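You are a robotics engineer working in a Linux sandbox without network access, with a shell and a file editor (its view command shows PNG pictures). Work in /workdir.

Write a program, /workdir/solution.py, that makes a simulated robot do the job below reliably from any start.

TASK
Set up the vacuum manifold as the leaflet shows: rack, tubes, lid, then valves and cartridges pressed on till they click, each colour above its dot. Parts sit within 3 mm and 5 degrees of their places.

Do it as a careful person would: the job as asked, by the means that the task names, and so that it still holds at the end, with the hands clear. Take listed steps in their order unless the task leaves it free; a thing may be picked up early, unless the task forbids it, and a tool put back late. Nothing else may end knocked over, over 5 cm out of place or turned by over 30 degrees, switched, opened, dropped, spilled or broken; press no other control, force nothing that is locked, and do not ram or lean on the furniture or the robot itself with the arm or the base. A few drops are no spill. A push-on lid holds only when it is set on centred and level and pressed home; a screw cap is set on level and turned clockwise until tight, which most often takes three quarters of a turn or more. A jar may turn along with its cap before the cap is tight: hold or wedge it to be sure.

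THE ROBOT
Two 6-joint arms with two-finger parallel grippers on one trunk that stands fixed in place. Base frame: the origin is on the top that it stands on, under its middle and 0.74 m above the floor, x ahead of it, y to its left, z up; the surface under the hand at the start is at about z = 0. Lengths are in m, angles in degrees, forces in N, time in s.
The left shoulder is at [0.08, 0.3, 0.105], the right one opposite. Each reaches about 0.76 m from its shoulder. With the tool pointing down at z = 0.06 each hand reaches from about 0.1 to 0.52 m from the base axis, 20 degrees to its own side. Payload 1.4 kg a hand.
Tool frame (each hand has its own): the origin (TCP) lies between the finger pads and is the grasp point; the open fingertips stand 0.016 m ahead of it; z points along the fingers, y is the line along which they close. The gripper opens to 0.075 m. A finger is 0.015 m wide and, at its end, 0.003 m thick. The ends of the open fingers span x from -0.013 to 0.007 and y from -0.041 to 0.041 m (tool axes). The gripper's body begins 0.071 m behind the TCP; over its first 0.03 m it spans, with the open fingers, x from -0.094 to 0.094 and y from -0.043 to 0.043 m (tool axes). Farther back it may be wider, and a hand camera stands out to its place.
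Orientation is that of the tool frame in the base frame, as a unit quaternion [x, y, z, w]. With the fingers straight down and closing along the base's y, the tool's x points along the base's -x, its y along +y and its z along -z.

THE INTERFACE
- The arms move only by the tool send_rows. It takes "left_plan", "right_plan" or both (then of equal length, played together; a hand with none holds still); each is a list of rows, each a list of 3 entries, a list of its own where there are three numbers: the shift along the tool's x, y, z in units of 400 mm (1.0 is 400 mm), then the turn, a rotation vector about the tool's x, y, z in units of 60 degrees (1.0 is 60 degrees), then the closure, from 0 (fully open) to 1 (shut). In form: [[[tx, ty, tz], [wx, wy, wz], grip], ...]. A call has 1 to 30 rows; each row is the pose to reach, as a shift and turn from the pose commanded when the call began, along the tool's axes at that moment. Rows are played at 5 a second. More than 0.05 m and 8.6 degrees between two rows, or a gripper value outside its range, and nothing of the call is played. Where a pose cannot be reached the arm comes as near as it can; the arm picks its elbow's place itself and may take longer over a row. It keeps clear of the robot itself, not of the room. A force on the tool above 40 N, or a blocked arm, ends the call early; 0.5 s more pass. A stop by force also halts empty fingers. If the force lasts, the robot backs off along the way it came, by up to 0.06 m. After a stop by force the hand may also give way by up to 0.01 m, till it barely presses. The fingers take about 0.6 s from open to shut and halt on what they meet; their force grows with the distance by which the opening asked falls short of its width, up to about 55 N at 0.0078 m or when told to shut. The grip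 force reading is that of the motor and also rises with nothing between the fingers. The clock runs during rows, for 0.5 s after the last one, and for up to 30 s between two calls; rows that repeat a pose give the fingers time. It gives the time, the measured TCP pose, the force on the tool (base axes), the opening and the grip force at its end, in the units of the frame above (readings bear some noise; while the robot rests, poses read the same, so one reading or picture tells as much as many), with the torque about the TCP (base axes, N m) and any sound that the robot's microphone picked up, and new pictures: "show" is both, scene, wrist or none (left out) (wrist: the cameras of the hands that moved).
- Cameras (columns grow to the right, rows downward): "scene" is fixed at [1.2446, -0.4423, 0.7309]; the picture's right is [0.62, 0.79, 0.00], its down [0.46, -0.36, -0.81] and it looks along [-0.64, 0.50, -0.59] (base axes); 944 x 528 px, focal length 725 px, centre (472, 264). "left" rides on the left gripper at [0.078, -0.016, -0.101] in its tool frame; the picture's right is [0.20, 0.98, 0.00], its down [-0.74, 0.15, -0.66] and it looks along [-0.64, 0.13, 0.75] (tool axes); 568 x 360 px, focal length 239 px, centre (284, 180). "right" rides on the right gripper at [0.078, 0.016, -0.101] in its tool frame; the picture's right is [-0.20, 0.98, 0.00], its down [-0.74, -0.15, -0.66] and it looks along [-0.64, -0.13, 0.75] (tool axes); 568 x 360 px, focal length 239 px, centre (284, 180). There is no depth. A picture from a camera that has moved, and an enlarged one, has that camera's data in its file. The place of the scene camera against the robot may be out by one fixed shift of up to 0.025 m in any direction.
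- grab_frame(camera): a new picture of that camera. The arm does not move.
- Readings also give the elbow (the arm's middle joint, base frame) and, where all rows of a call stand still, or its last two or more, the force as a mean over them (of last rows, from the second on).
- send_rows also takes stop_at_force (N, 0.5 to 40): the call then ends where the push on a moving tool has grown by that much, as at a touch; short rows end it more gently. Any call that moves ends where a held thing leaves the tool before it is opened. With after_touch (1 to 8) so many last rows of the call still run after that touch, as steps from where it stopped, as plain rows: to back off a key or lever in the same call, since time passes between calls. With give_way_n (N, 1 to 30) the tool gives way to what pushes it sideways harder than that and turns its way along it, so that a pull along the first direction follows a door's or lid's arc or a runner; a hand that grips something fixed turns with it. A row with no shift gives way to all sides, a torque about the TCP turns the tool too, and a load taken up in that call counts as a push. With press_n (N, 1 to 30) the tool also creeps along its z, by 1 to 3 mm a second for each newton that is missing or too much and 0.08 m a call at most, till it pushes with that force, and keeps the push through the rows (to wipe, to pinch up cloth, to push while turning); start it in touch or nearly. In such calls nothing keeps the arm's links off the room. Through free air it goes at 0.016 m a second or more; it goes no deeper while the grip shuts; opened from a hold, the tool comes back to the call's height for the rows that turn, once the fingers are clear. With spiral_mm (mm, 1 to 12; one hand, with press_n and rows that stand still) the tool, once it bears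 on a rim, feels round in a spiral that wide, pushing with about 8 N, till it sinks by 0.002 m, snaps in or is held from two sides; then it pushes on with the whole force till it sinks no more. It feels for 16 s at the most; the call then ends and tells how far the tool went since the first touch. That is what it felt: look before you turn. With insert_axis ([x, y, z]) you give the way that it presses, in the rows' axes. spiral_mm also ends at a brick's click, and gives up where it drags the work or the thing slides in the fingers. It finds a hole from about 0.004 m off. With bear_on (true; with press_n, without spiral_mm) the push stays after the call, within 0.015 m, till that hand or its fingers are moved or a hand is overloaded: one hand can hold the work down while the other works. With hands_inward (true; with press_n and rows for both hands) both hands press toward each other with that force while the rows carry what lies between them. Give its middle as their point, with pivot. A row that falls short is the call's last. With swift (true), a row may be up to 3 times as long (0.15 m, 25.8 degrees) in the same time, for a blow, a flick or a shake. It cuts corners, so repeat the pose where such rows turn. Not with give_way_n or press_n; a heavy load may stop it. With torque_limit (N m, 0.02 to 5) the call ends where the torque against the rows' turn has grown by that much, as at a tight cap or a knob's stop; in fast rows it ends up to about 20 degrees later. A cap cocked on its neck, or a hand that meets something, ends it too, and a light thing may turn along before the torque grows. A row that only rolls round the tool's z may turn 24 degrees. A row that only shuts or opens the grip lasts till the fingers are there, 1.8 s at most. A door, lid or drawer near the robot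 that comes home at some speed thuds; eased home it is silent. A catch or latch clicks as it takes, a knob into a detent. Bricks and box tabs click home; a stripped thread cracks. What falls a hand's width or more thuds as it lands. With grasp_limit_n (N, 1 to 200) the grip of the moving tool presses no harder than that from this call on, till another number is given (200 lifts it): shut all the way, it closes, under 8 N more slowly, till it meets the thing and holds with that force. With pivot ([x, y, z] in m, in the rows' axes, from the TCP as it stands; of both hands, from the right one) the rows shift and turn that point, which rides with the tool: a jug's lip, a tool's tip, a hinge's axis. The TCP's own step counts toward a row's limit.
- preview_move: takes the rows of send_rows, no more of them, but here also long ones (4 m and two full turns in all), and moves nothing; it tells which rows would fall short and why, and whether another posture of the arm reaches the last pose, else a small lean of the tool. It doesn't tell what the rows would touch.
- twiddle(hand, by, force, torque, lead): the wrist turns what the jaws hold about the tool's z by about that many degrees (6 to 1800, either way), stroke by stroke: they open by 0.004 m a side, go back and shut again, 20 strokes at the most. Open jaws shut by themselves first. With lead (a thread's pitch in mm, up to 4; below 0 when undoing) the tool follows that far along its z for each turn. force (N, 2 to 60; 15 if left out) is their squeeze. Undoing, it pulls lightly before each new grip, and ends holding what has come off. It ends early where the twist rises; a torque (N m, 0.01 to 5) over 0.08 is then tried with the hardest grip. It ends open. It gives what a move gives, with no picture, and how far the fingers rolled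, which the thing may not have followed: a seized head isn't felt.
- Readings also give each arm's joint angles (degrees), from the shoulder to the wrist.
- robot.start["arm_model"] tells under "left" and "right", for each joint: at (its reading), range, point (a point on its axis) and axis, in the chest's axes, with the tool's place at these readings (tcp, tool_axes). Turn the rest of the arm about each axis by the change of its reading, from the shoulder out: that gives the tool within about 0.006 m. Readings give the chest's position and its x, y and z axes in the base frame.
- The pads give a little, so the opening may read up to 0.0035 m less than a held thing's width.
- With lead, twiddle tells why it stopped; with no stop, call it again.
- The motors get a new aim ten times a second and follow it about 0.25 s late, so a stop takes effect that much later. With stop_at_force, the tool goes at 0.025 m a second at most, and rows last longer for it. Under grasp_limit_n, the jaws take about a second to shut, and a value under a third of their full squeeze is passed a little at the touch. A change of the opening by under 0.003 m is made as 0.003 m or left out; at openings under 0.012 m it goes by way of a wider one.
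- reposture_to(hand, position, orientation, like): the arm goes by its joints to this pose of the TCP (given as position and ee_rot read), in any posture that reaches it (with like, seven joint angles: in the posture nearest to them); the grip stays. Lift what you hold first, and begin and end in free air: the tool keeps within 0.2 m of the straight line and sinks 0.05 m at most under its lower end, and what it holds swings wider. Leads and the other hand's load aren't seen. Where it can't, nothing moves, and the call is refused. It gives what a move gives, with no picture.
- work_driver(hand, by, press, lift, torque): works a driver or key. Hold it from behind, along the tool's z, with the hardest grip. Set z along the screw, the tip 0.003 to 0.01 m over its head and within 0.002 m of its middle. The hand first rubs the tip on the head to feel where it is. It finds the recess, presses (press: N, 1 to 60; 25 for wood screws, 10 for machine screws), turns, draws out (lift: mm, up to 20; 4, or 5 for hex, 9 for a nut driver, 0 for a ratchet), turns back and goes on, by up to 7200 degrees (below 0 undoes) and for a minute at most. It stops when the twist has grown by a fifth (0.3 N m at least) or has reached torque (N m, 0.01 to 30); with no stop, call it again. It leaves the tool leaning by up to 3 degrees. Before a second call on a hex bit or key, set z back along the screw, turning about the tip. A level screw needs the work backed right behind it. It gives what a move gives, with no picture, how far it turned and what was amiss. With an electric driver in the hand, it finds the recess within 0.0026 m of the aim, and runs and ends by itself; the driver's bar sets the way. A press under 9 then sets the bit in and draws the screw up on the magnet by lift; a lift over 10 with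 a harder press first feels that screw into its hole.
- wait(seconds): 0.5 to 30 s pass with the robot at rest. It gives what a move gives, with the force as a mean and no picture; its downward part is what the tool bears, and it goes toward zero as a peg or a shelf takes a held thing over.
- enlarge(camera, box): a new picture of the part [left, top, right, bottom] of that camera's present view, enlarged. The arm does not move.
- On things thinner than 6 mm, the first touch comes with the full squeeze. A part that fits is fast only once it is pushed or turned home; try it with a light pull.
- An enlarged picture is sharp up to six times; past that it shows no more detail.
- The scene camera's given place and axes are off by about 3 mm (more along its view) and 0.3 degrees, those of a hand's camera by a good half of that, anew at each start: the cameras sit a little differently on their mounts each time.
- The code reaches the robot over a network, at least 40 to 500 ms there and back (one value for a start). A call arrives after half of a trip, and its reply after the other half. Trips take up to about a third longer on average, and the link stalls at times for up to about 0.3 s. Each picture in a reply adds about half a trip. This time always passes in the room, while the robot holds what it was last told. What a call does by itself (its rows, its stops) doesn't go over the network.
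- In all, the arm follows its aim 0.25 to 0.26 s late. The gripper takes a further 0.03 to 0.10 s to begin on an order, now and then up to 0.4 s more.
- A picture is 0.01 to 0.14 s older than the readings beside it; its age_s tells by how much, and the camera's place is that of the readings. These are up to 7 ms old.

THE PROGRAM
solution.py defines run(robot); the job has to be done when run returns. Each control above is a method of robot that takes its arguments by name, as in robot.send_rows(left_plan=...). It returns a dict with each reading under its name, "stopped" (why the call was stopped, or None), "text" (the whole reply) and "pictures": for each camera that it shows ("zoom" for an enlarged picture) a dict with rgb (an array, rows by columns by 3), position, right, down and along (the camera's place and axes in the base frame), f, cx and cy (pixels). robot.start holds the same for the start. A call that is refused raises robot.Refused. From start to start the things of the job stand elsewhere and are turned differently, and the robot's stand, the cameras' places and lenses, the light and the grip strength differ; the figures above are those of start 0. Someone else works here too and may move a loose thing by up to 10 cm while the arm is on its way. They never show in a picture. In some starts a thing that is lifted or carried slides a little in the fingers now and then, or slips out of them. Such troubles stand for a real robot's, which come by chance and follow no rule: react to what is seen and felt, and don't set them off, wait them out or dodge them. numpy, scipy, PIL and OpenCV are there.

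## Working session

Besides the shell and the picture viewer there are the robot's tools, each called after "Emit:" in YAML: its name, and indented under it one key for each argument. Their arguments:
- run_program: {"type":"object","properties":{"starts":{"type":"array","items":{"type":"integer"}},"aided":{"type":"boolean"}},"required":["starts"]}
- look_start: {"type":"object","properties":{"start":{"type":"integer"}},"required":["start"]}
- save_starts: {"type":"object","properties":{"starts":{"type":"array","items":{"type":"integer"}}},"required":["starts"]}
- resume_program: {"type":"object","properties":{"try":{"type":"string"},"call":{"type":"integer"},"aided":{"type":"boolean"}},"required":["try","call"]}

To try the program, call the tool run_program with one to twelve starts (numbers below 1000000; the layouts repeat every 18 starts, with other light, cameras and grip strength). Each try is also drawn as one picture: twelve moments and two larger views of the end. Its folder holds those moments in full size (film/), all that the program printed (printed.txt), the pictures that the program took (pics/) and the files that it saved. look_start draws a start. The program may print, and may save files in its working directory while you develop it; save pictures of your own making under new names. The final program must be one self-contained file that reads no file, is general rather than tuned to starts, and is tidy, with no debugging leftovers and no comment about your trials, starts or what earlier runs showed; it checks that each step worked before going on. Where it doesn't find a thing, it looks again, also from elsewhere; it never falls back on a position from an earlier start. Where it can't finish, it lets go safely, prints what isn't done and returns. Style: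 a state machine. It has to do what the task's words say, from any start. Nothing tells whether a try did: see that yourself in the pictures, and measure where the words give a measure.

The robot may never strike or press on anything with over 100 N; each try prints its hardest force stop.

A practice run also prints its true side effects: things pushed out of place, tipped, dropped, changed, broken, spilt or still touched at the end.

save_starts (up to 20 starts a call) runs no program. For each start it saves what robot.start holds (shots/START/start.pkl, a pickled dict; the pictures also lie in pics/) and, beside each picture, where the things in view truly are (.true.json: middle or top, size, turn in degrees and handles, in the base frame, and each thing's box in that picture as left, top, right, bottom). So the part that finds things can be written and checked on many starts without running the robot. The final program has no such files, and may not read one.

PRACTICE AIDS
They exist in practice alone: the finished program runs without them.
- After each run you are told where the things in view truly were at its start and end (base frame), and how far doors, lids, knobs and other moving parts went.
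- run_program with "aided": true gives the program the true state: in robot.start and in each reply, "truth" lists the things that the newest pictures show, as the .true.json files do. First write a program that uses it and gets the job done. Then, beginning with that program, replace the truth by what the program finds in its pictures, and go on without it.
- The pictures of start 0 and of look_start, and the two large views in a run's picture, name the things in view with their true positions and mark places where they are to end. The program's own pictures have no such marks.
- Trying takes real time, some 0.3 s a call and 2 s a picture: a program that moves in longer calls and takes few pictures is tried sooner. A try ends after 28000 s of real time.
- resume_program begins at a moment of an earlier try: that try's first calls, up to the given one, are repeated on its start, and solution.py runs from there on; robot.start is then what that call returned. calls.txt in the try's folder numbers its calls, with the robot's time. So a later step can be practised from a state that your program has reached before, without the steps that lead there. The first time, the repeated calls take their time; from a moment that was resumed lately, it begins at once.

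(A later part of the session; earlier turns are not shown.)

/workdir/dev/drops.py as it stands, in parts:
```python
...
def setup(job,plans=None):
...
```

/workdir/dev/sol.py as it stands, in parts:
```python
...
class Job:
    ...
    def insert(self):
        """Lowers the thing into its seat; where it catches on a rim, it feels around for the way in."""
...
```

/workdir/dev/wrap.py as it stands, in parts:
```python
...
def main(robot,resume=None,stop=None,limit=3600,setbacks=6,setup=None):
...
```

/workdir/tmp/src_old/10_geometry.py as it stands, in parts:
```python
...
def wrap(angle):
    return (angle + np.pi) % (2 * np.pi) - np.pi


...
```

```bash
cd /workdir; cat src/80_task.py
```

```text
# ---------------------------------------------------------------------------------------------
# The job, as a state machine: each state does one step, checks it, and names the next state
# ---------------------------------------------------------------------------------------------

PARKED = (60, -30, 75, 82, 0, 0)
OVERVIEWS = ((0, -20, 115, 68, 43, -98), (17, -2, 89, 69, 51, -73), (-6, -11, 47, 71, 11, 105),
             (-1, 31, 50, 55, 43, 109), (-55, -25, 124, 41, -37, 70))
MOUTHS = {"rack": (112 * MM,), "tube": (56 * MM, 16 * MM), "lid": (LID_SEAT,), "valve": (TIP,), "cartridge": (TIP,)}
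TOLERANCES = {"rack": spread((1, 1, 3), (1.2, 1.2, 0.5)), "tube": spread((1.3, 1.3, 3), (2, 2, 8)),
              "lid": spread((1, 1, 3), (1.2, 1.2, 0.5)), "valve": spread((0.6, 0.6, 2.5), (1.5, 1.5, 8)),
              "cartridge": spread((0.6, 0.6, 2.5), (1.5, 1.5, 8))}
SQUEEZE = {"tube": 30}
PUSHES = FULL_PUSH + np.array([-1, 2, 5, 8, 11])


def seated_pose(thing):
    """Where a thing has to get, turned about its axis as it is now if that is free."""
    holder, seat = seat_on(thing.world, thing)
    spin = yaw_of(inverse(holder.pose()) @ thing.pose())
    return holder.pose() @ seat @ turn(2, {"lid": 0, "rack": np.pi * np.round(spin / np.pi)}.get(thing.kind, spin))


class Job:
    MOST_PICKS, MOST_SEARCHES, MOST_SETBACKS = 24, 9, 40

    def __init__(self, robot):
        self.robot, self.world = robot, World(robot.start)
        self.eyes = Eyes(robot, self.world)
        self.arms = {hand: Arm(robot, self.world, hand) for hand in SIDES}
        self.thing, self.arm = self.world.rack, self.arms["left"]
        self.errand = self.stance = self.stopped = None
        self.tries, self.misses = collections.Counter(), collections.defaultdict(list)

    def run(self, state):
        while state:
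            try:
                state = state()
            except (Setback, self.robot.Refused) as setback:
                print(f"Setback: {setback}")
                self.stopped = setback.arm if isinstance(setback, Stopped) else None
                state = self.recover if self.count("setbacks") < self.MOST_SETBACKS + 8 else None
        undone = [thing.name for thing in self.pending()]
        print("Not in place: " + ", ".join(undone) if undone else "The manifold is set up.")

    # Helpers

    def count(self, *key):
        self.tries[key] += 1
        return self.tries[key]

    def giving_up(self):
        return self.tries["setbacks", ] >= self.MOST_SETBACKS

    def order(self):
        """The things in the leaflet's order; of a kind the farthest comes first, so that none is in the way."""
        world = self.world
        colours = sorted(COLOURS, key=lambda colour: -norm(carry(world.tank.pose(), (PORT_X[colour], 0, 0))))
        parts = {kind: [world.parts[kind, colour] for colour in colours] for kind in LENGTH}
        return [world.rack] + parts["tube"] + [world.lid] + parts["valve"] + parts["cartridge"]

    def pending(self):
        """The things that haven't been fitted, or are no longer seen to be."""
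        return [thing for thing in self.order()
                if not (thing.fitted and thing.known and is_near(seated_pose(thing), thing.pose(), 6 * MM, 12 * DEG))]

    def seat_ready(self):
        """Whether all is in place that comes before the present thing."""
        return self.world.tank.known and self.pending()[0].kind == self.thing.kind and not self.giving_up()

    def missing(self):
        """What has to be looked for: things that aren't known, and the tank while it may be the other way round."""
        world = self.world
        return [thing for thing in [world.tank] + self.order() + [world.stand, world.leaflet, world.board]
                if not thing.known or thing is world.tank and thing.sureness < SURE / 3]

    def park(self, hand):
        if travel(self.world.arms[hand].joints(), mirrored(hand, PARKED)) > 0.05:
            self.arms[hand].travel_to(mirrored(hand, PARKED))

    def go(self, hand, goal):
        """Takes an arm to a posture; the other arm makes way if it has to."""
        postures = np.linspace(self.world.arms[hand].joints(), goal, 20)
        if self.tries["failures", self.thing] > 1 or not arms_apart(self.world, hand, postures).all():
            self.park(other(hand))
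        self.arms[hand].travel_to(goal)

    def watch(self, hand, points):
        """Takes an idle arm to where its camera shows some points."""
        goal = self.eyes.lookout(hand, points)
        if travel(self.world.arms[hand].joints(), goal) > 0.01:
            self.arms[hand].travel_to(goal)

    def seat_pose(self):
        return seated_pose(self.thing)

    def tool_over_seat(self, height):
        return self.seat_pose() @ shift(z=height) @ inverse(self.thing.local)

    def height_over_seat(self):
        return (inverse(self.seat_pose()) @ self.thing.pose())[2, 3]

    def release_height(self):
        """How far over its seat the present thing is to be let go."""
        return ENTRY[self.thing.kind] - self.stance.lift

    def in_socket(self):
        return self.thing.kind in PUSH_FITS and is_near(self.seat_pose(), self.thing.pose(), TIP - 2 * MM, 8 * DEG)

    def come_in(self):
        """Brings the hand the last way to its stance, which counts as a miss till the thing has moved."""
        arm, stance = self.arm, self.stance
        self.misses[self.thing].append(stance)
        arm.settle(shift(*stance.way) @ stance.tool, np.zeros(3), spread(2.5, 3), 2)
        arm.glide(stance.tool)
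        if arm.settle(stance.tool, np.zeros(3), spread(1.3, 2.5), 2) > 4:
            raise Setback(f"the fingers don't get to the {self.thing.name}")

    def holding(self):
        return self.arm.held() and self.arm.opening() > max(self.stance.width - 6 * MM, 1.2 * MM)

    def check_grip(self):
        if not self.holding():
            raise Setback(f"the {self.thing.name} isn't in the fingers")

    def expect_jostling(self):
        """What the present thing touches on its way in may shift a little."""
        for holder in seat_on(self.world, self.thing)[0].lineage():
            holder.loosen(SEATED.get(holder.kind, 6 * RESTING))

    def look_at_work(self, sought=()):
        """Looks at the present thing with all three cameras."""
        thing, hand = self.thing, self.arm.hand
        focus = thing.middle() - (0.02 if thing.kind in PUSH_FITS else 0.05) * UP
        span = 0.26 if thing.kind in PUSH_FITS else 0.42
        views = [self.eyes.whole(hand)] + [self.eyes.close_up(camera, focus, span) for camera in ("scene", other(hand))]
        return observe(self.world, views, sought)

    def look_around(self, sought):
        """Looks at the whole bench, with each hand's camera from where it is."""
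        halves = (0.58, 0.22)[:1 + any(thing.colour for thing in sought)]
        views = [self.eyes.whole(camera) for camera in self.world.cameras]
        views += [self.eyes.close_up("scene", (x, 0.07, 0.03), 0.7) for x in halves]
        observe(self.world, views, sought, ANYWHERE)

    # States

    def survey(self):
        """Looks over the bench from several sides, which also shows how the arms and cameras are off."""
        world, overview = self.world, self.tries["overviews", ]
        if overview == len(OVERVIEWS):
            return self.choose
        for hand, arm in self.arms.items():
            arm.travel_to(mirrored(hand, OVERVIEWS[overview]))
        if not world.things():
            observe(world, [self.eyes.whole("scene")], [world.stand], ANYWHERE)
        self.look_around([thing for thing in world.large if not thing.known])
        self.count("overviews")
        return self.survey

    def choose(self):
        """Takes the next thing in order; of a kind, one that is hard to see or to get at waits."""
        world, pending = self.world, self.pending()
        if self.giving_up():
            return self.leave
        if not pending:
            return self.review if self.count("reviews") == 1 else self.leave
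        self.thing = min((thing for thing in pending if thing.kind == pending[0].kind),
                         key=lambda thing: self.tries["inspections", thing] // 2 + self.tries["searches", thing] // 3)
        if any(thing in (self.thing, world.tank) or self.tries["searches", thing] < 2 for thing in self.missing()):
            return self.search
        self.errand = Errand(world, self.thing)
        return self.reach

    def search(self):
        """Looks for what is missing, each time from other places."""
        missing = sorted(self.missing(), key=lambda thing: thing not in (self.world.tank, self.thing))
        attempt = [self.count("searches", thing) for thing in missing][0]
        if attempt > self.MOST_SEARCHES and missing[0] in (self.thing, self.world.tank):
            print(f"The {missing[0].name} can't be found.")
            return self.leave
        for hand in self.arm.hand, other(self.arm.hand):
            if attempt % 3:
                overview = attempt - 1 + self.tries["picks", self.thing] // 3
                self.go(hand, mirrored(hand, OVERVIEWS[overview % len(OVERVIEWS)]))
            else:
                self.watch(hand, missing[0].middle() + 0.04 * ring(UP, 6))
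        self.look_around([thing for thing in missing if not thing.known])
        for thing in set(missing) - set(self.missing()):
            self.tries["searches", thing] = 0
        return self.choose

    def reach(self):
        """Brings an open hand close to the thing, and sees whether it still is where it was."""
        thing, world = self.thing, self.world
        if self.count("picks", thing) > self.MOST_PICKS:
            print(f"The {thing.name} can't be put in place.")
            return self.leave
        stance = self.errand.first_move(self.misses[thing], self.tries["failures", thing],
                                        self.tries["inspections", thing])
        if not stance:
            return self.inspect
        self.stance, self.arm = stance, self.arms[stance.hand]
        planned = untwisted(thing, thing.pose())
        if abs(self.arm.opening() - stance.opening) > 1.5 * MM:
            self.arm.set_opening(stance.opening)
        self.go(stance.hand, world.joints_for(stance.hand, shift(*stance.way) @ stance.tool))
        views = [self.eyes.whole(stance.hand), self.eyes.close_up("scene", thing.middle(), 0.2 + 2 * thing.reach)]
        observe(world, views, [thing])
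        if not thing.known or thing not in self.pending() or not self.seat_ready():
            return self.choose
        moved = untwisted(thing, thing.pose()) @ inverse(planned)
        if thing.kind == "rack" and thing.pose()[:3, 0] @ planned[:3, 0] < 0:
            moved = thing.pose() @ turn(2, np.pi) @ inverse(planned)
        if not is_near(stance.tool, moved @ stance.tool, 6 * MM, 6 * DEG):
            return self.reach
        if stance.stroke.any():
            return self.push_out
        self.stance = stance._replace(pose=moved @ stance.pose, tool=moved @ stance.tool)
        return self.grasp

    def inspect(self):
        """No grasp is in reach: takes a closer look at how the thing lies."""
        hand = list(SIDES)[self.count("inspections", self.thing) % 2]
        self.park(other(hand))
        self.watch(hand, carry(self.thing.pose(), self.thing.skin[::10]))
        views = [self.eyes.close_up(camera, self.thing.middle(), 0.35) for camera in (hand, "scene")]
        observe(self.world, views, [self.thing])
        return self.choose

    def push_out(self):
        """Pushes the thing out into the open."""
        thing, arm, stance = self.thing, self.arm, self.stance
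        self.come_in()
        arm.glide(shift(*stance.stroke) @ stance.tool, stride=5 * MM, free_air=False)
        arm.glide(shift(*stance.way - 5 * MM * unit(stance.stroke)) @ arm.tool())
        thing.put(shift(*stance.stroke) @ thing.pose(), spread(5, 10))
        self.misses[thing].clear()
        return self.inspect

    def grasp(self):
        """Closes the fingers on the thing and lifts it, unless it only has to be pressed home."""
        thing, arm, stance = self.thing, self.arm, self.stance
        self.come_in()
        arm.set_opening(0, grasp_limit_n=SQUEEZE.get(thing.kind, 200))
        if abs(arm.opening() - stance.width + 1 * MM) > 3.2 * MM:
            thing.known = False
            raise Setback(f"the fingers missed the {thing.name}")
        off = twist_of(inverse(arm.tool()) @ stance.tool) * (SLIDING > 0)
        unsure = np.sqrt(np.diag(self.world.doubt(thing, arm.frame, arm.tool()))) * (SLIDING > 0)
        thing.put(arm.tool() @ nudge(off) @ inverse(stance.tool) @ stance.pose, np.hypot(unsure, SLIDING / 3) + GRIPPED,
                  arm.frame, arm.tool())
        thing.fitted, arm.clicked, self.tries["carries", ] = False, False, 0
        if self.in_socket():
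            return self.press
        arm.glide(shift(z=stance.lift) @ arm.tool())
        self.check_grip()
        self.misses[thing].clear()
        return self.carry

    def carry(self):
        """Takes the thing over its seat, or over a free spot from where it can be taken better."""
        thing, arm = self.thing, self.arm
        seat_open = self.count("carries") <= 5 and self.seat_ready()
        stance, at_seat = self.errand.put_down(arm.hand, seat_open)
        if not stance or self.tries["carries", ] > 8:
            return self.set_down
        self.stance = stance
        self.go(arm.hand, self.world.joints_for(arm.hand, shift(z=stance.lift) @ stance.tool))
        self.check_grip()
        return self.align if at_seat else self.lay_down

    def lay_down(self):
        """Lays the thing on the free spot."""
        thing, arm, stance = self.thing, self.arm, self.stance
        views = [self.eyes.whole(arm.hand), self.eyes.close_up("scene", thing.middle(), 0.3 + 2 * thing.reach)]
        observe(self.world, views)
        tool = stance.pose @ inverse(thing.local)
        if not is_near(tool, stance.tool, 4 * MM, 6 * DEG):
            return self.carry
        arm.glide(shift(z=-3 * MM) @ tool, stride=5 * MM, free_air=False)
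        pose = shift(*(thing.middle() - carry(stance.pose, thing.centre))[:2]) @ stance.pose
        gaps = carry(pose, thing.skin)[:, 2].min() - np.array([0, TANK_RIM - LID_SEAT])
        thing.put(shift(z=-np.abs(gaps).min()) @ pose, 2 * freedom(thing, pose))
        arm.let_go(stance.opening, stance.way)
        return self.reach if self.seat_ready() else self.choose

    def set_down(self):
        """No planned spot can be reached: lowers the thing on to what is under it."""
        thing, arm = self.thing, self.arm
        tools = shift(z=-np.arange(0, 0.4, 2 * MM)) @ arm.tool()
        postures = self.world.joints_for(arm.hand, tools)
        postures = postures[:1 + np.cumprod(joint_margin(postures[1:]) > 0).sum()]
        gaps = Room(self.world, self.world.obstacles(thing)).clearance(arm.hand, postures, arm.opening(), 0.0, thing)
        arm.glide(tools[np.cumprod(gaps[1:] > GRAZE).sum()], free_air=False)
        thing.put(thing.pose(), spread(5, 10))
        thing.known = False
        arm.let_go(arm.opening() + 14 * MM, 0.03 * unit(UP - arm.tool()[:3, 2]))
        return self.choose

    def align(self):
        """Holds the thing just over the mouth of its seat, by sight."""
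        thing, arm, mouth = self.thing, self.arm, MOUTHS[self.thing.kind][0]
        around_mouth = np.vstack([6 * MM * ring(UP, 4) + height * UP for height in (mouth, mouth + 25 * MM)])
        self.watch(other(arm.hand), carry(self.seat_pose(), around_mouth))
        for look in range(2):
            self.look_at_work()
            if not self.seat_ready():
                raise Setback(f"the seat of the {thing.name} isn't seen in its place")
            if not is_near(self.tool_over_seat(self.release_height()), self.stance.tool, 8 * MM, 6 * DEG):
                return self.back_out
            if not look:
                arm.glide(self.tool_over_seat(mouth + 6 * MM))
            arm.settle(self.tool_over_seat(mouth + 6 * MM), thing.local[:3, 3], TOLERANCES[thing.kind], 4)
            self.check_grip()
        return self.set_on if thing.kind in PUSH_FITS else self.insert

    def insert(self):
        """Lowers the thing into its seat; where it catches on a rim, it feels around for the way in."""
        thing, arm = self.thing, self.arm
        self.expect_jostling()
        lowest = self.release_height()
        past_mouths = [mouth - 14 * MM for mouth in MOUTHS[thing.kind] if mouth - 14 * MM > lowest + 5 * MM]
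        for height in past_mouths + [lowest + 2 * MM]:
            arm.glide(self.tool_over_seat(height), stride=5 * MM, free_air=False)
            for radius in (2.5 * MM, 5 * MM, None):
                if self.height_over_seat() < height + 8.5 * MM:
                    break
                if not radius:
                    return self.back_out
                arm.feel_around(self.tool_over_seat(self.height_over_seat() - 12 * MM), thing.pose(), radius,
                                0 if thing.colour else radius / thing.reach)
                arm.glide(self.tool_over_seat(height), stride=5 * MM, free_air=False)
        self.check_grip()
        if thing.kind == "rack":
            self.look_at_work()
        arm.settle(self.tool_over_seat(lowest + 2 * MM), thing.local[:3, 3], TOLERANCES[thing.kind], 3)
        return self.release

    def set_on(self):
        """Sets the tip of a push fit on its socket, which has to hold it up."""
        self.expect_jostling()
        self.arm.glide(self.tool_over_seat(-2 * MM), stride=4 * MM, free_air=False)
        return self.press if 1 * MM < self.height_over_seat() < TIP + 5 * MM else self.back_out

    def press(self):
        """Presses a push fit till it clicks.  One that sticks halfway would take the lid along, so it is let go."""
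        arm = self.arm
        for push, force in enumerate(PUSHES):
            on_rim = self.height_over_seat() > TIP - 2.5 * MM
            if on_rim and push > 2 or not self.holding():
                break
            if on_rim and push:
                arm.feel_around(self.tool_over_seat(-6 * MM), self.thing.pose(), (1 + 2 * push) * MM, 0.0)
            arm.press(force)
            if arm.clicked:
                return self.release
        return self.release if self.in_socket() else self.back_out

    def back_out(self):
        """The thing didn't go in, or has shifted in the fingers: lifts it for another try."""
        rise = max(ENTRY[self.thing.kind] - self.height_over_seat(), 0)
        self.arm.glide(shift(z=rise) @ self.arm.tool(), free_air=False)
        self.check_grip()
        return self.carry

    def release(self):
        """Lets go of the seated thing."""
        thing, holder, pose = self.thing, seat_on(self.world, self.thing)[0], self.seat_pose()
        thing.put(pose, SEATED[thing.kind], holder, pose)
        thing.fitted = self.arm.clicked or thing.kind not in PUSH_FITS
        self.arm.let_go(self.stance.opening, self.stance.way)
        return self.verify

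    def verify(self):
        """Looks whether the thing sits where it should; if need be, again from elsewhere."""
        thing = self.thing
        if thing not in self.look_at_work([thing]):
            self.watch(self.arm.hand, carry(self.seat_pose(), thing.skin[::10]))
            self.look_at_work([thing])
        if thing.known and thing.kind not in PUSH_FITS:
            thing.fitted = is_near(self.seat_pose(), thing.pose(), 3 * MM, 5 * DEG)
        if thing in self.pending():
            raise Setback(f"the {thing.name} doesn't sit in its place")
        thing.put(thing.pose(), SEATED[thing.kind] / 2, seat_on(self.world, thing)[0], thing.pose())
        self.world.tank.regroup()
        return self.choose

    def recover(self):
        """Gets the hands out of trouble after a setback."""
        thing, arm = self.thing, self.arm
        self.count("failures", thing)
        if self.holding() and (arm.clicked or self.in_socket()):
            return self.release
        if arm.held() and not self.holding():
            thing.put(shift(z=-carry(thing.pose(), thing.skin)[:, 2].min()) @ thing.pose(), spread(5, 10))
            thing.known, thing.sureness = False, 0.0
            return self.choose
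        if not arm.held() and arm.closure == 1:
            arm.let_go(self.stance.opening, self.stance.way)
        elif self.stopped:
            self.stopped.back_off()
        if arm.held():
            return self.carry
        return self.inspect if self.errand and thing.known and self.tries["failures", thing] % 2 else self.survey

    def review(self):
        """Looks the finished work over once more."""
        for hand in self.arm.hand, other(self.arm.hand):
            self.go(hand, mirrored(hand, OVERVIEWS[1]))
        world = self.world
        views = [self.eyes.close_up(camera, world.lid.middle() + 0.04 * UP, 0.4) for camera in world.cameras]
        observe(world, views, [world.parts["cartridge", colour] for colour in COLOURS])
        return self.choose

    def leave(self):
        """Takes the hands clear."""
        for hand in self.arm.hand, other(self.arm.hand):
            self.park(hand)


def run(robot):
    job = Job(robot)
    job.run(job.survey)
```

```bash
cd /workdir; cat > solution.py <<'E'
import sys; sys.path.insert(0,'/workdir/dev')
import wrap, drops
PLANS=[dict(rack=[1],tube=[0,1,0,0,1],cartridge=[0,1]),dict(tube=[1,0,0,1],lid=[1],valve=[0,0,1]),dict(lid=[1],valve=[1,0,0,1],cartridge=[1,0,0,1])]
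def run(robot): wrap.main(robot,limit=5000,setbacks=18,setup=lambda j:drops.setup(j,PLANS))
E
rm -f STOP; df -h /workdir | tail -1; du -sh runs
```

```text
/dev/vda        252G   16G   66G  20% /
14G	runs
```

Emit:
run_program:
  starts: [75,76,77,78,79,80,81,82,83]
  aided: true

```text
start 75: the program ran to its end; ended at 1151 s after 393 calls; force stops 0; side effects: none; picture: runs/022_start75/film.png
truly, at the start (base frame, m): manifold tank middle [0.637, 0.049, 0.062], turned -2.0 degrees; collection rack middle [0.55, 0.172, 0.057], turned 0.0 degrees; manifold lid middle [0.44, 0.329, 0.031], turned 153.0 degrees; red collection tube middle [0.316, 0.082, 0.058], turned 0.0 degrees; yellow collection tube middle [0.212, 0.082, 0.058], turned 0.0 degrees; green collection tube middle [0.368, 0.082, 0.058], turned 0.0 degrees; blue collection tube middle [0.264, 0.082, 0.058], turned 0.0 degrees; red flow valve middle [0.295, -0.088, 0.015], turned 177.0 degrees; red extraction cartridge middle [0.131, 0.139, 0.009], turned -21.0 degrees; yellow flow valve middle [0.346, -0.01, 0.016], turned 174.0 degrees; yellow extraction cartridge middle [0.264, 0.02, 0.045], turned 0.0 degrees; green flow valve middle [0.212, -0.042, 0.027], turned 0.0 degrees; green extraction cartridge middle [0.316, 0.02, 0.045], turned 0.0 degrees; blue flow valve middle [0.153, 0.081, 0.008], turned -89.0 degrees; blue extraction cartridge middle [0.231, -0.124, 0.009], turned -2.0 degrees; lid board middle [0.55, 0.24, 0.004], turned 0.0 degrees
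truly, at the end (base frame, m): manifold tank middle [0.637, 0.049, 0.062], turned -2.0 degrees; collection rack middle [0.615, 0.049, 0.061], turned -2.0 degrees; manifold lid middle [0.44, 0.329, 0.031], turned 153.0 degrees; red collection tube middle [0.549, 0.052, 0.067], turned -174.0 degrees; yellow collection tube middle [0.593, 0.049, 0.067], turned 60.0 degrees; green collection tube middle [0.638, 0.049, 0.067], turned 30.0 degrees; blue collection tube middle [0.682, 0.048, 0.067], turned 33.0 degrees; red flow valve middle [0.295, -0.088, 0.015], turned 177.0 degrees; red extraction cartridge middle [0.131, 0.139, 0.009], turned -21.0 degrees; yellow flow valve middle [0.346, -0.01, 0.016], turned 174.0 degrees; yellow extraction cartridge middle [0.264, 0.02, 0.045], turned 0.0 degrees; green extraction cartridge middle [0.316, 0.02, 0.045], turned 0.0 degrees; blue flow valve middle [0.153, 0.081, 0.008], turned -89.0 degrees; cuvette drawer middle [0.211, 0.73, 0.013], slid to 0.0 (shut 0.0, open 0.368)
truly, parts that move: spectrophotometer wavelength dial turns from 0 (shut) to 150 (open) degrees: -0 at the start, -0 to -0 on the way, -0 at the end; cuvette drawer slides from 0 (shut) to 368 (open) mm: 0 at the start, 0 to 0 on the way, 0 at the end
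Setback: the left arm stopped (staged): the held thing left the tool
Setback: the left arm stopped (staged): the held thing left the tool
Setback: the left arm stopped (staged): the held thing left the tool
The blue tube can't be put in place.
Not in place: blue tube, lid, blue valve, green valve, yellow valve, red valve, blue cartridge, green cartridge, yellow cartridge, red cartridge

start 76: the program ran to its end; ended at 1861 s after 757 calls; force stops 0; side effects: none; picture: runs/022_start76/film.png
truly, at the start (base frame, m): manifold tank middle [0.605, 0.026, 0.062], turned 11.0 degrees; collection rack middle [0.55, 0.172, 0.057], turned 0.0 degrees; manifold lid middle [0.22, 0.289, 0.027], turned -67.0 degrees; red collection tube middle [0.316, 0.082, 0.058], turned 0.0 degrees; yellow collection tube middle [0.212, 0.082, 0.058], turned 0.0 degrees; green collection tube middle [0.368, 0.082, 0.058], turned 0.0 degrees; blue collection tube middle [0.264, 0.082, 0.058], turned 0.0 degrees; red flow valve middle [0.27, -0.067, 0.023], turned 104.0 degrees; red extraction cartridge middle [0.455, 0.085, 0.009], turned -13.0 degrees; yellow flow valve middle [0.351, -0.009, 0.023], turned -126.0 degrees; yellow extraction cartridge middle [0.235, -0.011, 0.021], turned 91.0 degrees; green flow valve middle [0.306, -0.085, 0.015], turned -51.0 degrees; green extraction cartridge middle [0.249, 0.051, 0.017], turned 86.0 degrees; blue flow valve middle [0.159, 0.043, 0.015], turned 37.0 degrees; blue extraction cartridge middle [0.375, -0.128, 0.009], turned -33.0 degrees; lid board middle [0.55, 0.24, 0.004], turned 0.0 degrees
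truly, at the end (base frame, m): manifold tank middle [0.605, 0.026, 0.062], turned 11.0 degrees; collection rack middle [0.583, 0.022, 0.061], turned 12.0 degrees; manifold lid middle [0.584, 0.021, 0.125], turned 11.0 degrees; red collection tube middle [0.517, 0.009, 0.067], turned -43.0 degrees; yellow collection tube middle [0.562, 0.017, 0.067], turned -60.0 degrees; green collection tube middle [0.604, 0.027, 0.067], turned 140.0 degrees; blue collection tube middle [0.648, 0.036, 0.067], turned 85.0 degrees; red flow valve middle [0.519, 0.008, 0.157], turned 124.0 degrees; red extraction cartridge middle [0.519, 0.008, 0.201], turned 48.0 degrees; yellow flow valve middle [0.562, 0.016, 0.158], turned 174.0 degrees; yellow extraction cartridge middle [0.562, 0.016, 0.201], turned -89.0 degrees; green flow valve middle [0.605, 0.025, 0.157], turned 164.0 degrees; green extraction cartridge middle [0.605, 0.025, 0.201], turned 173.0 degrees; blue flow valve middle [0.648, 0.033, 0.158], turned 48.0 degrees; blue extraction cartridge middle [0.648, 0.033, 0.201], turned 28.0 degrees
truly, parts that move: cuvette drawer slides from 0 (shut) to 368 (open) mm: 0 at the start, 0 to 0 on the way, 0 at the end
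Setback: the left arm stopped (staged): the held thing left the tool
Setback: the left arm stopped (staged): the held thing left the tool
Setback: the left arm stopped (staged): the held thing left the tool
Setback: the left arm stopped (staged): the held thing left the tool
The manifold is set up.

start 77: the program ran to its end; ended at 1362 s after 514 calls; force stops 0; side effects: none; picture: runs/022_start77/film.png
truly, at the start (base frame, m): manifold tank middle [0.62, -0.028, 0.062], turned 35.0 degrees; collection rack middle [0.55, 0.172, 0.057], turned 0.0 degrees; manifold lid middle [0.535, 0.338, 0.035], turned 16.0 degrees; red collection tube middle [0.305, 0.093, 0.058], turned 0.0 degrees; yellow collection tube middle [0.201, 0.093, 0.058], turned 0.0 degrees; green collection tube middle [0.357, 0.093, 0.058], turned 0.0 degrees; blue collection tube middle [0.253, 0.093, 0.058], turned 0.0 degrees; red flow valve middle [0.264, -0.111, 0.008], turned -21.0 degrees; red extraction cartridge middle [0.141, -0.037, 0.009], turned -140.0 degrees; yellow flow valve middle [0.421, -0.054, 0.015], turned 67.0 degrees; yellow extraction cartridge middle [0.253, 0.031, 0.045], turned 0.0 degrees; green flow valve middle [0.207, -0.113, 0.015], turned 161.0 degrees; green extraction cartridge middle [0.305, 0.031, 0.045], turned 0.0 degrees; blue flow valve middle [0.163, 0.121, 0.015], turned 25.0 degrees; blue extraction cartridge middle [0.405, 0.176, 0.009], turned 150.0 degrees; lid board middle [0.55, 0.24, 0.004], turned 0.0 degrees
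truly, at the end (base frame, m): manifold tank middle [0.62, -0.028, 0.062], turned 35.0 degrees; collection rack middle [0.602, -0.042, 0.061], turned 35.0 degrees; manifold lid middle [0.602, -0.041, 0.125], turned 35.0 degrees; red collection tube middle [0.547, -0.08, 0.067], turned -30.0 degrees; yellow collection tube middle [0.584, -0.054, 0.067], turned -31.0 degrees; green collection tube middle [0.619, -0.03, 0.067], turned -21.0 degrees; red flow valve middle [0.548, -0.079, 0.157], turned 110.0 degrees; red extraction cartridge middle [0.141, -0.037, 0.009], turned -140.0 degrees; yellow flow valve middle [0.584, -0.054, 0.158], turned 47.0 degrees; yellow extraction cartridge middle [0.253, 0.031, 0.045], turned 0.0 degrees; green flow valve middle [0.62, -0.028, 0.158], turned 180.0 degrees; green extraction cartridge middle [0.305, 0.031, 0.045], turned 0.0 degrees; blue flow valve middle [0.231, 0.169, 0.015], turned 165.0 degrees; blue extraction cartridge middle [0.405, 0.176, 0.009], turned 150.0 degrees; spectrophotometer wavelength dial middle [0.226, 0.745, 0.215], turned to -0.0 degrees (shut 0.0, open 150.0)
truly, parts that move: spectrophotometer wavelength dial turns from 0 (shut) to 150 (open) degrees: -0 at the start, -0 to -0 on the way, -0 at the end; cuvette drawer slides from 0 (shut) to 368 (open) mm: 0 at the start, 0 to 0 on the way, 0 at the end
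Setback: the left arm stopped (staged): the held thing left the tool
Setback: the left arm stopped (staged): the held thing left the tool
Setback: the right arm stopped (staged): the held thing left the tool
The blue valve can't be put in place.
Not in place: blue valve, blue cartridge, green cartridge, yellow cartridge, red cartridge

start 78: the program ran to its end; ended at 1706 s after 693 calls; force stops 0; side effects: none; picture: runs/022_start78/film.png
truly, at the start (base frame, m): manifold tank middle [0.629, 0.009, 0.062], turned 3.0 degrees; collection rack middle [0.556, 0.145, 0.057], turned -13.0 degrees; manifold lid middle [0.514, 0.315, 0.031], turned 168.0 degrees; red collection tube middle [0.317, 0.08, 0.058], turned 0.0 degrees; yellow collection tube middle [0.213, 0.079, 0.058], turned 0.0 degrees; green collection tube middle [0.369, 0.08, 0.058], turned 0.0 degrees; blue collection tube middle [0.265, 0.079, 0.058], turned 0.0 degrees; red flow valve middle [0.209, -0.072, 0.023], turned -139.0 degrees; red extraction cartridge middle [0.314, 0.25, 0.009], turned 57.0 degrees; yellow flow valve middle [0.363, -0.088, 0.015], turned -17.0 degrees; yellow extraction cartridge middle [0.265, 0.017, 0.045], turned 0.0 degrees; green flow valve middle [0.28, -0.108, 0.015], turned 68.0 degrees; green extraction cartridge middle [0.317, 0.018, 0.045], turned 0.0 degrees; blue flow valve middle [0.428, -0.12, 0.015], turned -180.0 degrees; blue extraction cartridge middle [0.126, 0.122, 0.009], turned -66.0 degrees; lid board middle [0.553, 0.229, 0.004], turned -3.0 degrees
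truly, at the end (base frame, m): manifold tank middle [0.629, 0.009, 0.062], turned 3.0 degrees; collection rack middle [0.608, 0.007, 0.061], turned 3.0 degrees; manifold lid middle [0.606, 0.008, 0.125], turned 3.0 degrees; red collection tube middle [0.541, 0.004, 0.067], turned -53.0 degrees; yellow collection tube middle [0.586, 0.006, 0.067], turned 47.0 degrees; green collection tube middle [0.629, 0.008, 0.067], turned -54.0 degrees; blue collection tube middle [0.674, 0.011, 0.067], turned 52.0 degrees; red flow valve middle [0.54, 0.005, 0.157], turned -99.0 degrees; red extraction cartridge middle [0.54, 0.005, 0.201], turned 59.0 degrees; yellow flow valve middle [0.584, 0.007, 0.157], turned -18.0 degrees; yellow extraction cartridge middle [0.584, 0.007, 0.201], turned -106.0 degrees; green flow valve middle [0.628, 0.01, 0.158], turned 78.0 degrees; green extraction cartridge middle [0.628, 0.01, 0.201], turned 117.0 degrees; blue flow valve middle [0.672, 0.012, 0.158], turned -141.0 degrees; blue extraction cartridge middle [0.672, 0.012, 0.201], turned 49.0 degrees
truly, parts that move: cuvette drawer slides from 0 (shut) to 368 (open) mm: 0 at the start, 0 to 0 on the way, 0 at the end
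Setback: the left arm stopped (staged): the held thing left the tool
Setback: the left arm stopped (staged): the held thing left the tool
Setback: the right arm stopped (staged): the held thing left the tool
Setback: the right arm stopped (staged): the held thing left the tool
Setback: the right arm stopped in row 10 (right hand): the held thing left the tool; the commanded pose is now the measured one
The manifold is set up.

start 79: the program ran to its end; ended at 870 s after 367 calls; force stops 0; side effects: none; picture: runs/022_start79/film.png
truly, at the start (base frame, m): manifold tank middle [0.47, 0.0, 0.062], turned 0.0 degrees; collection rack middle [0.459, 0.147, 0.057], turned 29.0 degrees; manifold lid middle [0.47, 0.322, 0.035], turned 164.0 degrees; red collection tube middle [0.216, 0.082, 0.058], turned 0.0 degrees; yellow collection tube middle [0.112, 0.082, 0.058], turned 0.0 degrees; green collection tube middle [0.268, 0.082, 0.058], turned 0.0 degrees; blue collection tube middle [0.164, 0.082, 0.058], turned 0.0 degrees; red flow valve middle [0.19, -0.096, 0.015], turned 67.0 degrees; red extraction cartridge middle [0.285, 0.173, 0.009], turned -101.0 degrees; yellow flow valve middle [0.261, -0.105, 0.015], turned 137.0 degrees; yellow extraction cartridge middle [0.126, 0.044, 0.017], turned -91.0 degrees; green flow valve middle [0.167, -0.008, 0.023], turned -168.0 degrees; green extraction cartridge middle [0.216, 0.02, 0.045], turned 0.0 degrees; blue flow valve middle [0.32, 0.106, 0.015], turned -96.0 degrees; blue extraction cartridge middle [0.021, 0.115, 0.009], turned 65.0 degrees; lid board middle [0.45, 0.24, 0.004], turned 0.0 degrees
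truly, at the end (base frame, m): manifold tank middle [0.557, -0.023, 0.062], turned 0.0 degrees; collection rack middle [0.535, -0.024, 0.061], turned 0.0 degrees; manifold lid middle [0.528, 0.179, 0.035], turned -99.0 degrees; red collection tube middle [0.469, -0.024, 0.067], turned -50.0 degrees; yellow collection tube middle [0.514, -0.025, 0.067], turned -80.0 degrees; green collection tube middle [0.557, -0.024, 0.067], turned 167.0 degrees; blue collection tube middle [0.601, -0.025, 0.067], turned 153.0 degrees; red flow valve middle [0.19, -0.096, 0.015], turned 67.0 degrees; red extraction cartridge middle [0.292, 0.202, 0.009], turned 71.0 degrees; yellow flow valve middle [0.261, -0.105, 0.015], turned 137.0 degrees; yellow extraction cartridge middle [0.126, 0.044, 0.017], turned -91.0 degrees; green flow valve middle [0.167, -0.008, 0.023], turned -168.0 degrees; green extraction cartridge middle [0.216, 0.02, 0.045], turned 0.0 degrees; blue flow valve middle [0.32, 0.106, 0.015], turned -96.0 degrees; blue extraction cartridge middle [0.021, 0.115, 0.009], turned 65.0 degrees; spectrophotometer wavelength dial middle [0.126, 0.745, 0.215], turned to -0.0 degrees (shut 0.0, open 150.0)
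truly, parts that move: spectrophotometer wavelength dial turns from 0 (shut) to 150 (open) degrees: -0 at the start, -0 to -0 on the way, -0 at the end; cuvette drawer slides from 0 (shut) to 368 (open) mm: 0 at the start, 0 to 0 on the way, 0 at the end
Setback: the right arm stopped (staged): the held thing left the tool
Setback: the left arm fell short of a pose
Setback: the right arm stopped (staged): the held thing left the tool
Setback: the left arm stopped (staged): the held thing left the tool
The lid can't be found.
Not in place: lid, blue valve, green valve, yellow valve, red valve, blue cartridge, green cartridge, yellow cartridge, red cartridge

start 80: the program ran to its end; ended at 1644 s after 732 calls; force stops 0; side effects: none; picture: runs/022_start80/film.png
truly, at the start (base frame, m): manifold tank middle [0.613, -0.028, 0.062], turned 110.0 degrees; collection rack middle [0.55, 0.172, 0.057], turned 0.0 degrees; manifold lid middle [0.531, 0.315, 0.035], turned 167.0 degrees; red collection tube middle [0.316, 0.082, 0.058], turned 0.0 degrees; yellow collection tube middle [0.212, 0.082, 0.058], turned 0.0 degrees; green collection tube middle [0.368, 0.082, 0.058], turned 0.0 degrees; blue collection tube middle [0.264, 0.082, 0.058], turned 0.0 degrees; red flow valve middle [0.264, -0.042, 0.027], turned 0.0 degrees; red extraction cartridge middle [0.197, 0.154, 0.009], turned -154.0 degrees; yellow flow valve middle [0.385, -0.097, 0.015], turned 118.0 degrees; yellow extraction cartridge middle [0.264, 0.02, 0.045], turned 0.0 degrees; green flow valve middle [0.308, -0.066, 0.023], turned 43.0 degrees; green extraction cartridge middle [0.316, 0.02, 0.045], turned 0.0 degrees; blue flow valve middle [0.395, 0.226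, 0.015], turned 25.0 degrees; blue extraction cartridge middle [0.346, 0.271, 0.009], turned -139.0 degrees; lid board middle [0.55, 0.24, 0.004], turned 0.0 degrees
truly, at the end (base frame, m): manifold tank middle [0.613, -0.028, 0.062], turned 111.0 degrees; collection rack middle [0.62, -0.05, 0.061], turned -69.0 degrees; manifold lid middle [0.621, -0.051, 0.125], turned 110.0 degrees; red collection tube middle [0.644, -0.112, 0.067], turned -53.0 degrees; yellow collection tube middle [0.629, -0.071, 0.067], turned -49.0 degrees; green collection tube middle [0.612, -0.03, 0.067], turned -38.0 degrees; blue collection tube middle [0.597, 0.011, 0.067], turned -30.0 degrees; red flow valve middle [0.644, -0.113, 0.158], turned -39.0 degrees; red extraction cartridge middle [0.644, -0.113, 0.201], turned -158.0 degrees; yellow flow valve middle [0.628, -0.072, 0.158], turned 117.0 degrees; yellow extraction cartridge middle [0.628, -0.072, 0.201], turned 144.0 degrees; green flow valve middle [0.613, -0.031, 0.158], turned -7.0 degrees; green extraction cartridge middle [0.613, -0.031, 0.201], turned 63.0 degrees; blue flow valve middle [0.598, 0.011, 0.157], turned -84.0 degrees; blue extraction cartridge middle [0.598, 0.011, 0.201], turned -71.0 degrees; spectrophotometer wavelength dial middle [0.226, 0.745, 0.215], turned to -0.0 degrees (shut 0.0, open 150.0)
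truly, parts that move: spectrophotometer wavelength dial turns from 0 (shut) to 150 (open) degrees: -0 at the start, -0 to -0 on the way, -0 at the end
Setback: the left arm stopped (staged): the held thing left the tool
Setback: the right arm stopped (staged): the held thing left the tool
Setback: the left arm stopped (staged): the held thing left the tool
Setback: the right arm stopped (staged): the held thing left the tool
Setback: the right arm fell short of a pose
Setback: the right arm stopped (staged): the held thing left the tool
The manifold is set up.

start 81: the program ran to its end; ended at 2446 s after 861 calls; force stops 0; side effects: none; picture: runs/022_start81/film.png
truly, at the start (base frame, m): manifold tank middle [0.628, 0.017, 0.062], turned 2.0 degrees; collection rack middle [0.55, 0.172, 0.057], turned 0.0 degrees; manifold lid middle [0.427, 0.331, 0.031], turned 159.0 degrees; red collection tube middle [0.316, 0.082, 0.058], turned 0.0 degrees; yellow collection tube middle [0.212, 0.082, 0.058], turned 0.0 degrees; green collection tube middle [0.368, 0.082, 0.058], turned 0.0 degrees; blue collection tube middle [0.264, 0.082, 0.058], turned 0.0 degrees; red flow valve middle [0.272, -0.1, 0.008], turned 89.0 degrees; red extraction cartridge middle [0.291, 0.205, 0.009], turned 178.0 degrees; yellow flow valve middle [0.41, -0.066, 0.015], turned 137.0 degrees; yellow extraction cartridge middle [0.264, 0.02, 0.045], turned 0.0 degrees; green flow valve middle [0.291, -0.085, 0.009], turned 41.0 degrees; green extraction cartridge middle [0.298, -0.012, 0.022], turned -63.0 degrees; blue flow valve middle [0.412, 0.149, 0.015], turned 90.0 degrees; blue extraction cartridge middle [0.213, 0.201, 0.009], turned -132.0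 degrees; lid board middle [0.55, 0.24, 0.004], turned 0.0 degrees
truly, at the end (base frame, m): manifold tank middle [0.628, 0.017, 0.062], turned 2.0 degrees; collection rack middle [0.606, 0.015, 0.061], turned 1.0 degrees; manifold lid middle [0.606, 0.016, 0.125], turned 2.0 degrees; red collection tube middle [0.54, 0.014, 0.067], turned 37.0 degrees; yellow collection tube middle [0.585, 0.015, 0.067], turned 50.0 degrees; green collection tube middle [0.627, 0.016, 0.067], turned 13.0 degrees; blue collection tube middle [0.671, 0.017, 0.067], turned 31.0 degrees; red flow valve middle [0.54, 0.014, 0.157], turned 119.0 degrees; red extraction cartridge middle [0.54, 0.014, 0.201], turned 65.0 degrees; yellow flow valve middle [0.584, 0.015, 0.158], turned 129.0 degrees; yellow extraction cartridge middle [0.584, 0.015, 0.201], turned -158.0 degrees; green flow valve middle [0.628, 0.017, 0.157], turned 73.0 degrees; green extraction cartridge middle [0.628, 0.017, 0.201], turned -17.0 degrees; blue flow valve middle [0.672, 0.018, 0.158], turned 64.0 degrees; blue extraction cartridge middle [0.672, 0.018, 0.201], turned 156.0 degrees; cuvette drawer middle [0.211, 0.73, 0.013], slid to 0.0 (shut 0.0, open 0.368)
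truly, parts that move: cuvette drawer slides from 0 (shut) to 368 (open) mm: 0 at the start, 0 to 0 on the way, 0 at the end; spectrophotometer wavelength dial turns from 0 (shut) to 150 (open) degrees: -0 at the start, -0 to -0 on the way, -0 at the end
Setback: the left arm stopped (staged): the held thing left the tool
Setback: the left arm stopped (staged): the held thing left the tool
Setback: the right arm stopped (staged): the held thing left the tool
Setback: the fingers missed the red tube
Setback: the fingers don't get to the red tube
Setback: a pose is out of the right arm's reach
Setback: the left arm stopped (staged): the held thing left the tool
The manifold is set up.

start 82: the program ran to its end; ended at 1084 s after 433 calls; force stops 0; side effects: none; picture: runs/022_start82/film.png
truly, at the start (base frame, m): manifold tank middle [0.57, 0.0, 0.062], turned 0.0 degrees; collection rack middle [0.579, 0.174, 0.057], turned 124.0 degrees; manifold lid middle [0.209, 0.289, 0.027], turned 74.0 degrees; red collection tube middle [0.316, 0.082, 0.058], turned 0.0 degrees; yellow collection tube middle [0.212, 0.082, 0.058], turned 0.0 degrees; green collection tube middle [0.368, 0.082, 0.058], turned 0.0 degrees; blue collection tube middle [0.264, 0.082, 0.058], turned 0.0 degrees; red flow valve middle [0.244, -0.068, 0.023], turned 68.0 degrees; red extraction cartridge middle [0.173, -0.13, 0.009], turned -45.0 degrees; yellow flow valve middle [0.408, -0.045, 0.009], turned 99.0 degrees; yellow extraction cartridge middle [0.264, 0.02, 0.045], turned 0.0 degrees; green flow valve middle [0.22, -0.1, 0.015], turned -169.0 degrees; green extraction cartridge middle [0.316, 0.02, 0.045], turned 0.0 degrees; blue flow valve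 middle [0.469, -0.099, 0.015], turned 45.0 degrees; blue extraction cartridge middle [0.431, 0.071, 0.009], turned 177.0 degrees; lid board middle [0.54, 0.243, 0.004], turned -1.0 degrees
truly, at the end (base frame, m): manifold tank middle [0.57, 0.0, 0.062], turned 0.0 degrees; collection rack middle [0.546, -0.001, 0.061], turned 180.0 degrees; manifold lid middle [0.244, 0.309, 0.027], turned 48.0 degrees; red collection tube middle [0.48, 0.0, 0.067], turned 37.0 degrees; yellow collection tube middle [0.525, 0.0, 0.067], turned -69.0 degrees; green collection tube middle [0.569, -0.001, 0.067], turned -143.0 degrees; blue collection tube middle [0.613, -0.001, 0.067], turned -163.0 degrees; red flow valve middle [0.244, -0.07, 0.023], turned 69.0 degrees; red extraction cartridge middle [0.173, -0.13, 0.009], turned -45.0 degrees; yellow flow valve middle [0.408, -0.045, 0.009], turned 99.0 degrees; yellow extraction cartridge middle [0.263, 0.019, 0.045], turned 1.0 degrees; green flow valve middle [0.22, -0.1, 0.015], turned -169.0 degrees; green extraction cartridge middle [0.315, 0.019, 0.045], turned 1.0 degrees; blue flow valve middle [0.469, -0.099, 0.015], turned 45.0 degrees; blue extraction cartridge middle [0.431, 0.071, 0.009], turned 177.0 degrees; spectrophotometer wavelength dial middle [0.226, 0.745, 0.215], turned to -0.0 degrees (shut 0.0, open 150.0)
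truly, parts that move: spectrophotometer wavelength dial turns from 0 (shut) to 150 (open) degrees: -0 at the start, -0 to -0 on the way, -0 at the end
Setback: the left arm stopped (staged): the held thing left the tool
Setback: the fingers missed the blue tube
Setback: the right arm stopped (staged): the held thing left the tool
Setback: the left arm stopped in row 9 (left hand): the held thing left the tool; the commanded pose is now the measured one
Setback: the right arm stopped (staged): the held thing left the tool
The lid can't be found.
Not in place: lid, blue valve, green valve, yellow valve, red valve, blue cartridge, green cartridge, yellow cartridge, red cartridge

start 83: the program ran to its end; ended at 2755 s after 923 calls; force stops 0; side effects: none; picture: runs/022_start83/film.png
truly, at the start (base frame, m): manifold tank middle [0.605, -0.032, 0.062], turned -100.0 degrees; collection rack middle [0.55, 0.172, 0.057], turned 0.0 degrees; manifold lid middle [0.474, 0.358, 0.031], turned 175.0 degrees; red collection tube middle [0.316, 0.082, 0.058], turned 0.0 degrees; yellow collection tube middle [0.212, 0.082, 0.058], turned 0.0 degrees; green collection tube middle [0.368, 0.082, 0.058], turned 0.0 degrees; blue collection tube middle [0.264, 0.082, 0.058], turned 0.0 degrees; red flow valve middle [0.243, -0.01, 0.016], turned 180.0 degrees; red extraction cartridge middle [0.47, 0.07, 0.009], turned -168.0 degrees; yellow flow valve middle [0.435, -0.092, 0.015], turned 172.0 degrees; yellow extraction cartridge middle [0.264, 0.02, 0.045], turned 0.0 degrees; green flow valve middle [0.286, -0.097, 0.015], turned -82.0 degrees; green extraction cartridge middle [0.316, 0.02, 0.045], turned 0.0 degrees; blue flow valve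 middle [0.483, -0.119, 0.015], turned -35.0 degrees; blue extraction cartridge middle [0.203, 0.184, 0.009], turned 35.0 degrees; lid board middle [0.55, 0.24, 0.004], turned 0.0 degrees
truly, at the end (base frame, m): manifold tank middle [0.605, -0.032, 0.062], turned -100.0 degrees; collection rack middle [0.609, -0.009, 0.061], turned -99.0 degrees; manifold lid middle [0.609, -0.01, 0.125], turned -100.0 degrees; red collection tube middle [0.619, 0.056, 0.067], turned 51.0 degrees; yellow collection tube middle [0.612, 0.012, 0.067], turned -60.0 degrees; green collection tube middle [0.606, -0.03, 0.067], turned -60.0 degrees; blue collection tube middle [0.598, -0.074, 0.067], turned -68.0 degrees; red flow valve middle [0.62, 0.055, 0.158], turned -2.0 degrees; red extraction cartridge middle [0.644, 0.105, 0.009], turned -91.0 degrees; yellow flow valve middle [0.613, 0.012, 0.158], turned -68.0 degrees; yellow extraction cartridge middle [0.613, 0.012, 0.201], turned -19.0 degrees; green flow valve middle [0.605, -0.031, 0.157], turned -64.0 degrees; green extraction cartridge middle [0.606, -0.032, 0.201], turned 20.0 degrees; blue flow valve middle [0.598, -0.075, 0.157], turned -35.0 degrees; blue extraction cartridge middle [0.598, -0.075, 0.201], turned 62.0 degrees; spectrophotometer wavelength dial middle [0.226, 0.745, 0.215], turned to -0.0 degrees (shut 0.0, open 150.0)
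truly, parts that move: spectrophotometer wavelength dial turns from 0 (shut) to 150 (open) degrees: -0 at the start, -0 to -0 on the way, -0 at the end
Setback: the left arm stopped (staged): the held thing left the tool
Setback: the right arm stopped (staged): the held thing left the tool
Setback: the right arm stopped (staged): the held thing left the tool
Setback: the right arm stopped (staged): the held thing left the tool
Setback: the fingers missed the red cartridge
Setback: the right arm stopped (staged): the held thing left the tool
The red cartridge can't be put in place.
Not in place: red cartridge
```

```bash
cd /workdir/tmp; cat tr.sh; grep -n "STAGED\|!!" ../runs/022_start75/trace.txt; sh tr.sh 22_75 85 200 | cut -c1-260 | head -120
```

```text
# usage: tr.sh 16_7 A B
d=/workdir/runs/$(printf %03d ${1%_*})_start${1#*_}
awk -F'[][ ]' -v a=$2 -v b=$3 '$2>=a&&$2<=b' $d/trace.txt | grep -vE "${4:-zzz}|\] (CHOOSE|VERIFY|RECOVER|SURVEY|ALIGN)" | sed 's/ [0-9]*s\]/]/; s/  */ /g; s/(the readings.*//; s/; the commanded.*//' | cut -c1-210
24:[56 135s] STAGED DROP rack row 9 of 25
25:[56 135s] !! Setback: the left arm stopped (staged): the held thing left the tool
59:[118 260s] STAGED DROP blue tube row 1 of 6
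60:[118 260s] !! Setback: the left arm stopped (staged): the held thing left the tool
115:[212 476s] STAGED DROP red tube row 9 of 16
116:[212 476s] !! Setback: the left arm stopped (staged): the held thing left the tool
234:[391 1139s] !! The blue tube can't be put in place.
236:[393 1151s] !! Not in place: blue tube, lid, blue valve, green valve, yellow valve, red valve, blue cartridge, green cartridge, yellow cartridge, red cartridge
[85] settle 0.7 in 1
[85] INSERT off [ 0.2 -0.6 118.3 0.1 -0.2 -0. ] 
[92] look 0.4s left hand [ 0.1 -0.9 -0. ] inhand [-0.3 -0. 0.2 0. 0.1 0. ];
[94] settle 0.8 in 2
[94] RELEASE off [ 0.3 -0.5 3.6 0.2 -0. -0. ] 
[100] look 1.5s left hand [ 0.3 -0.4 -1.8] 
[100] REACH blue tube 
[104] look 1.4s left hand [ 1.5 0.2 -0.8] LOST red valve;
[104] GRASP blue tube@stand [245.9 82.1 58.2] l0.1 y-125.8 left slant 67 at [-10.9 0. 95.5] open 34 cost 1.8 q [-25. -35. 153. 9. 49. 29.] 
[104] settle 0.8 in 0
[107] settle 0.4 in 2
[109] CARRY w 13.8 
[115] look 1.3s left hand [-2. -1.3 0.5] inhand [13.2 -0.1 2.8 0.1 2.1 -0.1];
[115] BACK_OUT off [ -0.7 -0.6 113.8 0.7 0.7 -0. ] 
[116] CARRY w 13.8 
[118] STAGED DROP blue tube row 1 of 6
[118] !! Setback: the left arm stopped (staged): the held thing left the tool
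[118] SEARCH 
[129] look 3.1s left hand [-0. -0. -0.3] blue tube@rack [665.1 49.7 66.7] l0.5 y52.7; red valve@bench [278.5 -87.6 14.4] l0.1 y-79.3;
[129] REACH blue tube 
[129] INSPECT 
[133] look 0.9s left hand [-0.1 0.2 -0. ] 
[133] REACH blue tube 
[133] INSPECT 
[139] look 0.9s left hand [-1. 2.4 -0.6] 
[139] REACH green tube 
[143] look 1.0s left hand [ 0.6 1. -1. ] 
[143] GRASP green tube@stand [350.4 83. 58. ] l0.1 y-124.6 left slant 60 at [-10.5 -0. 96.8] open 34 cost 1.1 q [-42. -20. 143. -2. -10. -6.] 
[144] settle 0.2 in 1
[147] settle 1.1 in 2
[149] CARRY w 15.0 
[156] look 0.5s left hand [-1.8 -0.9 -0.4] inhand [-0.4 -0. -2.1 0.1 0.2 -0. ];
[158] settle 0.1 in 1
[161] look 0.5s left hand [ 0.8 -1.3 -0.4] inhand [-0.2 -0. 0.2 0. -0.1 -0. ];
[162] settle 0.5 in 1
[162] INSERT off [ 0.1 -0.5 61.2 0.1 0.1 -0. ] 
[165] settle 0.9 in 1
[165] RELEASE off [-0.7 0.8 2. 0.2 0.3 -0. ] 
[171] look 1.7s left hand [ 0.5 -0.4 0.9] 
[171] REACH yellow tube 
[175] look 2.0s left hand [ 0.8 1.1 -0.2] 
[175] GRASP yellow tube@stand [194.1 82.3 58.1] l0.1 y140.0 left slant 54 at [-5.2 0. 94.3] open 34 cost 0.8 q [-59. -46. 150. 22. 1. 1.] 
[177] settle 0.8 in 2
[179] settle 0.6 in 1
[181] CARRY w 15.0 
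[187] look 0.9s left hand [-1. -0.9 0.7] inhand [-0.4 0. -1.3 -0. -0.1 0. ];
[189] settle 0.4 in 1
[192] look 0.8s left hand [ 0.5 -0.6 -0.8] inhand [-1. 0. -0.4 -0. -0.5 0. ];
[193] settle 0.8 in 1
[193] INSERT off [ 0.9 0.2 61.7 0.1 -0.5 0. ] 
[195] settle 0.9 in 0
[195] RELEASE off [ 0.8 -0.7 3.1 -0.2 -0.1 -0. ] 
```

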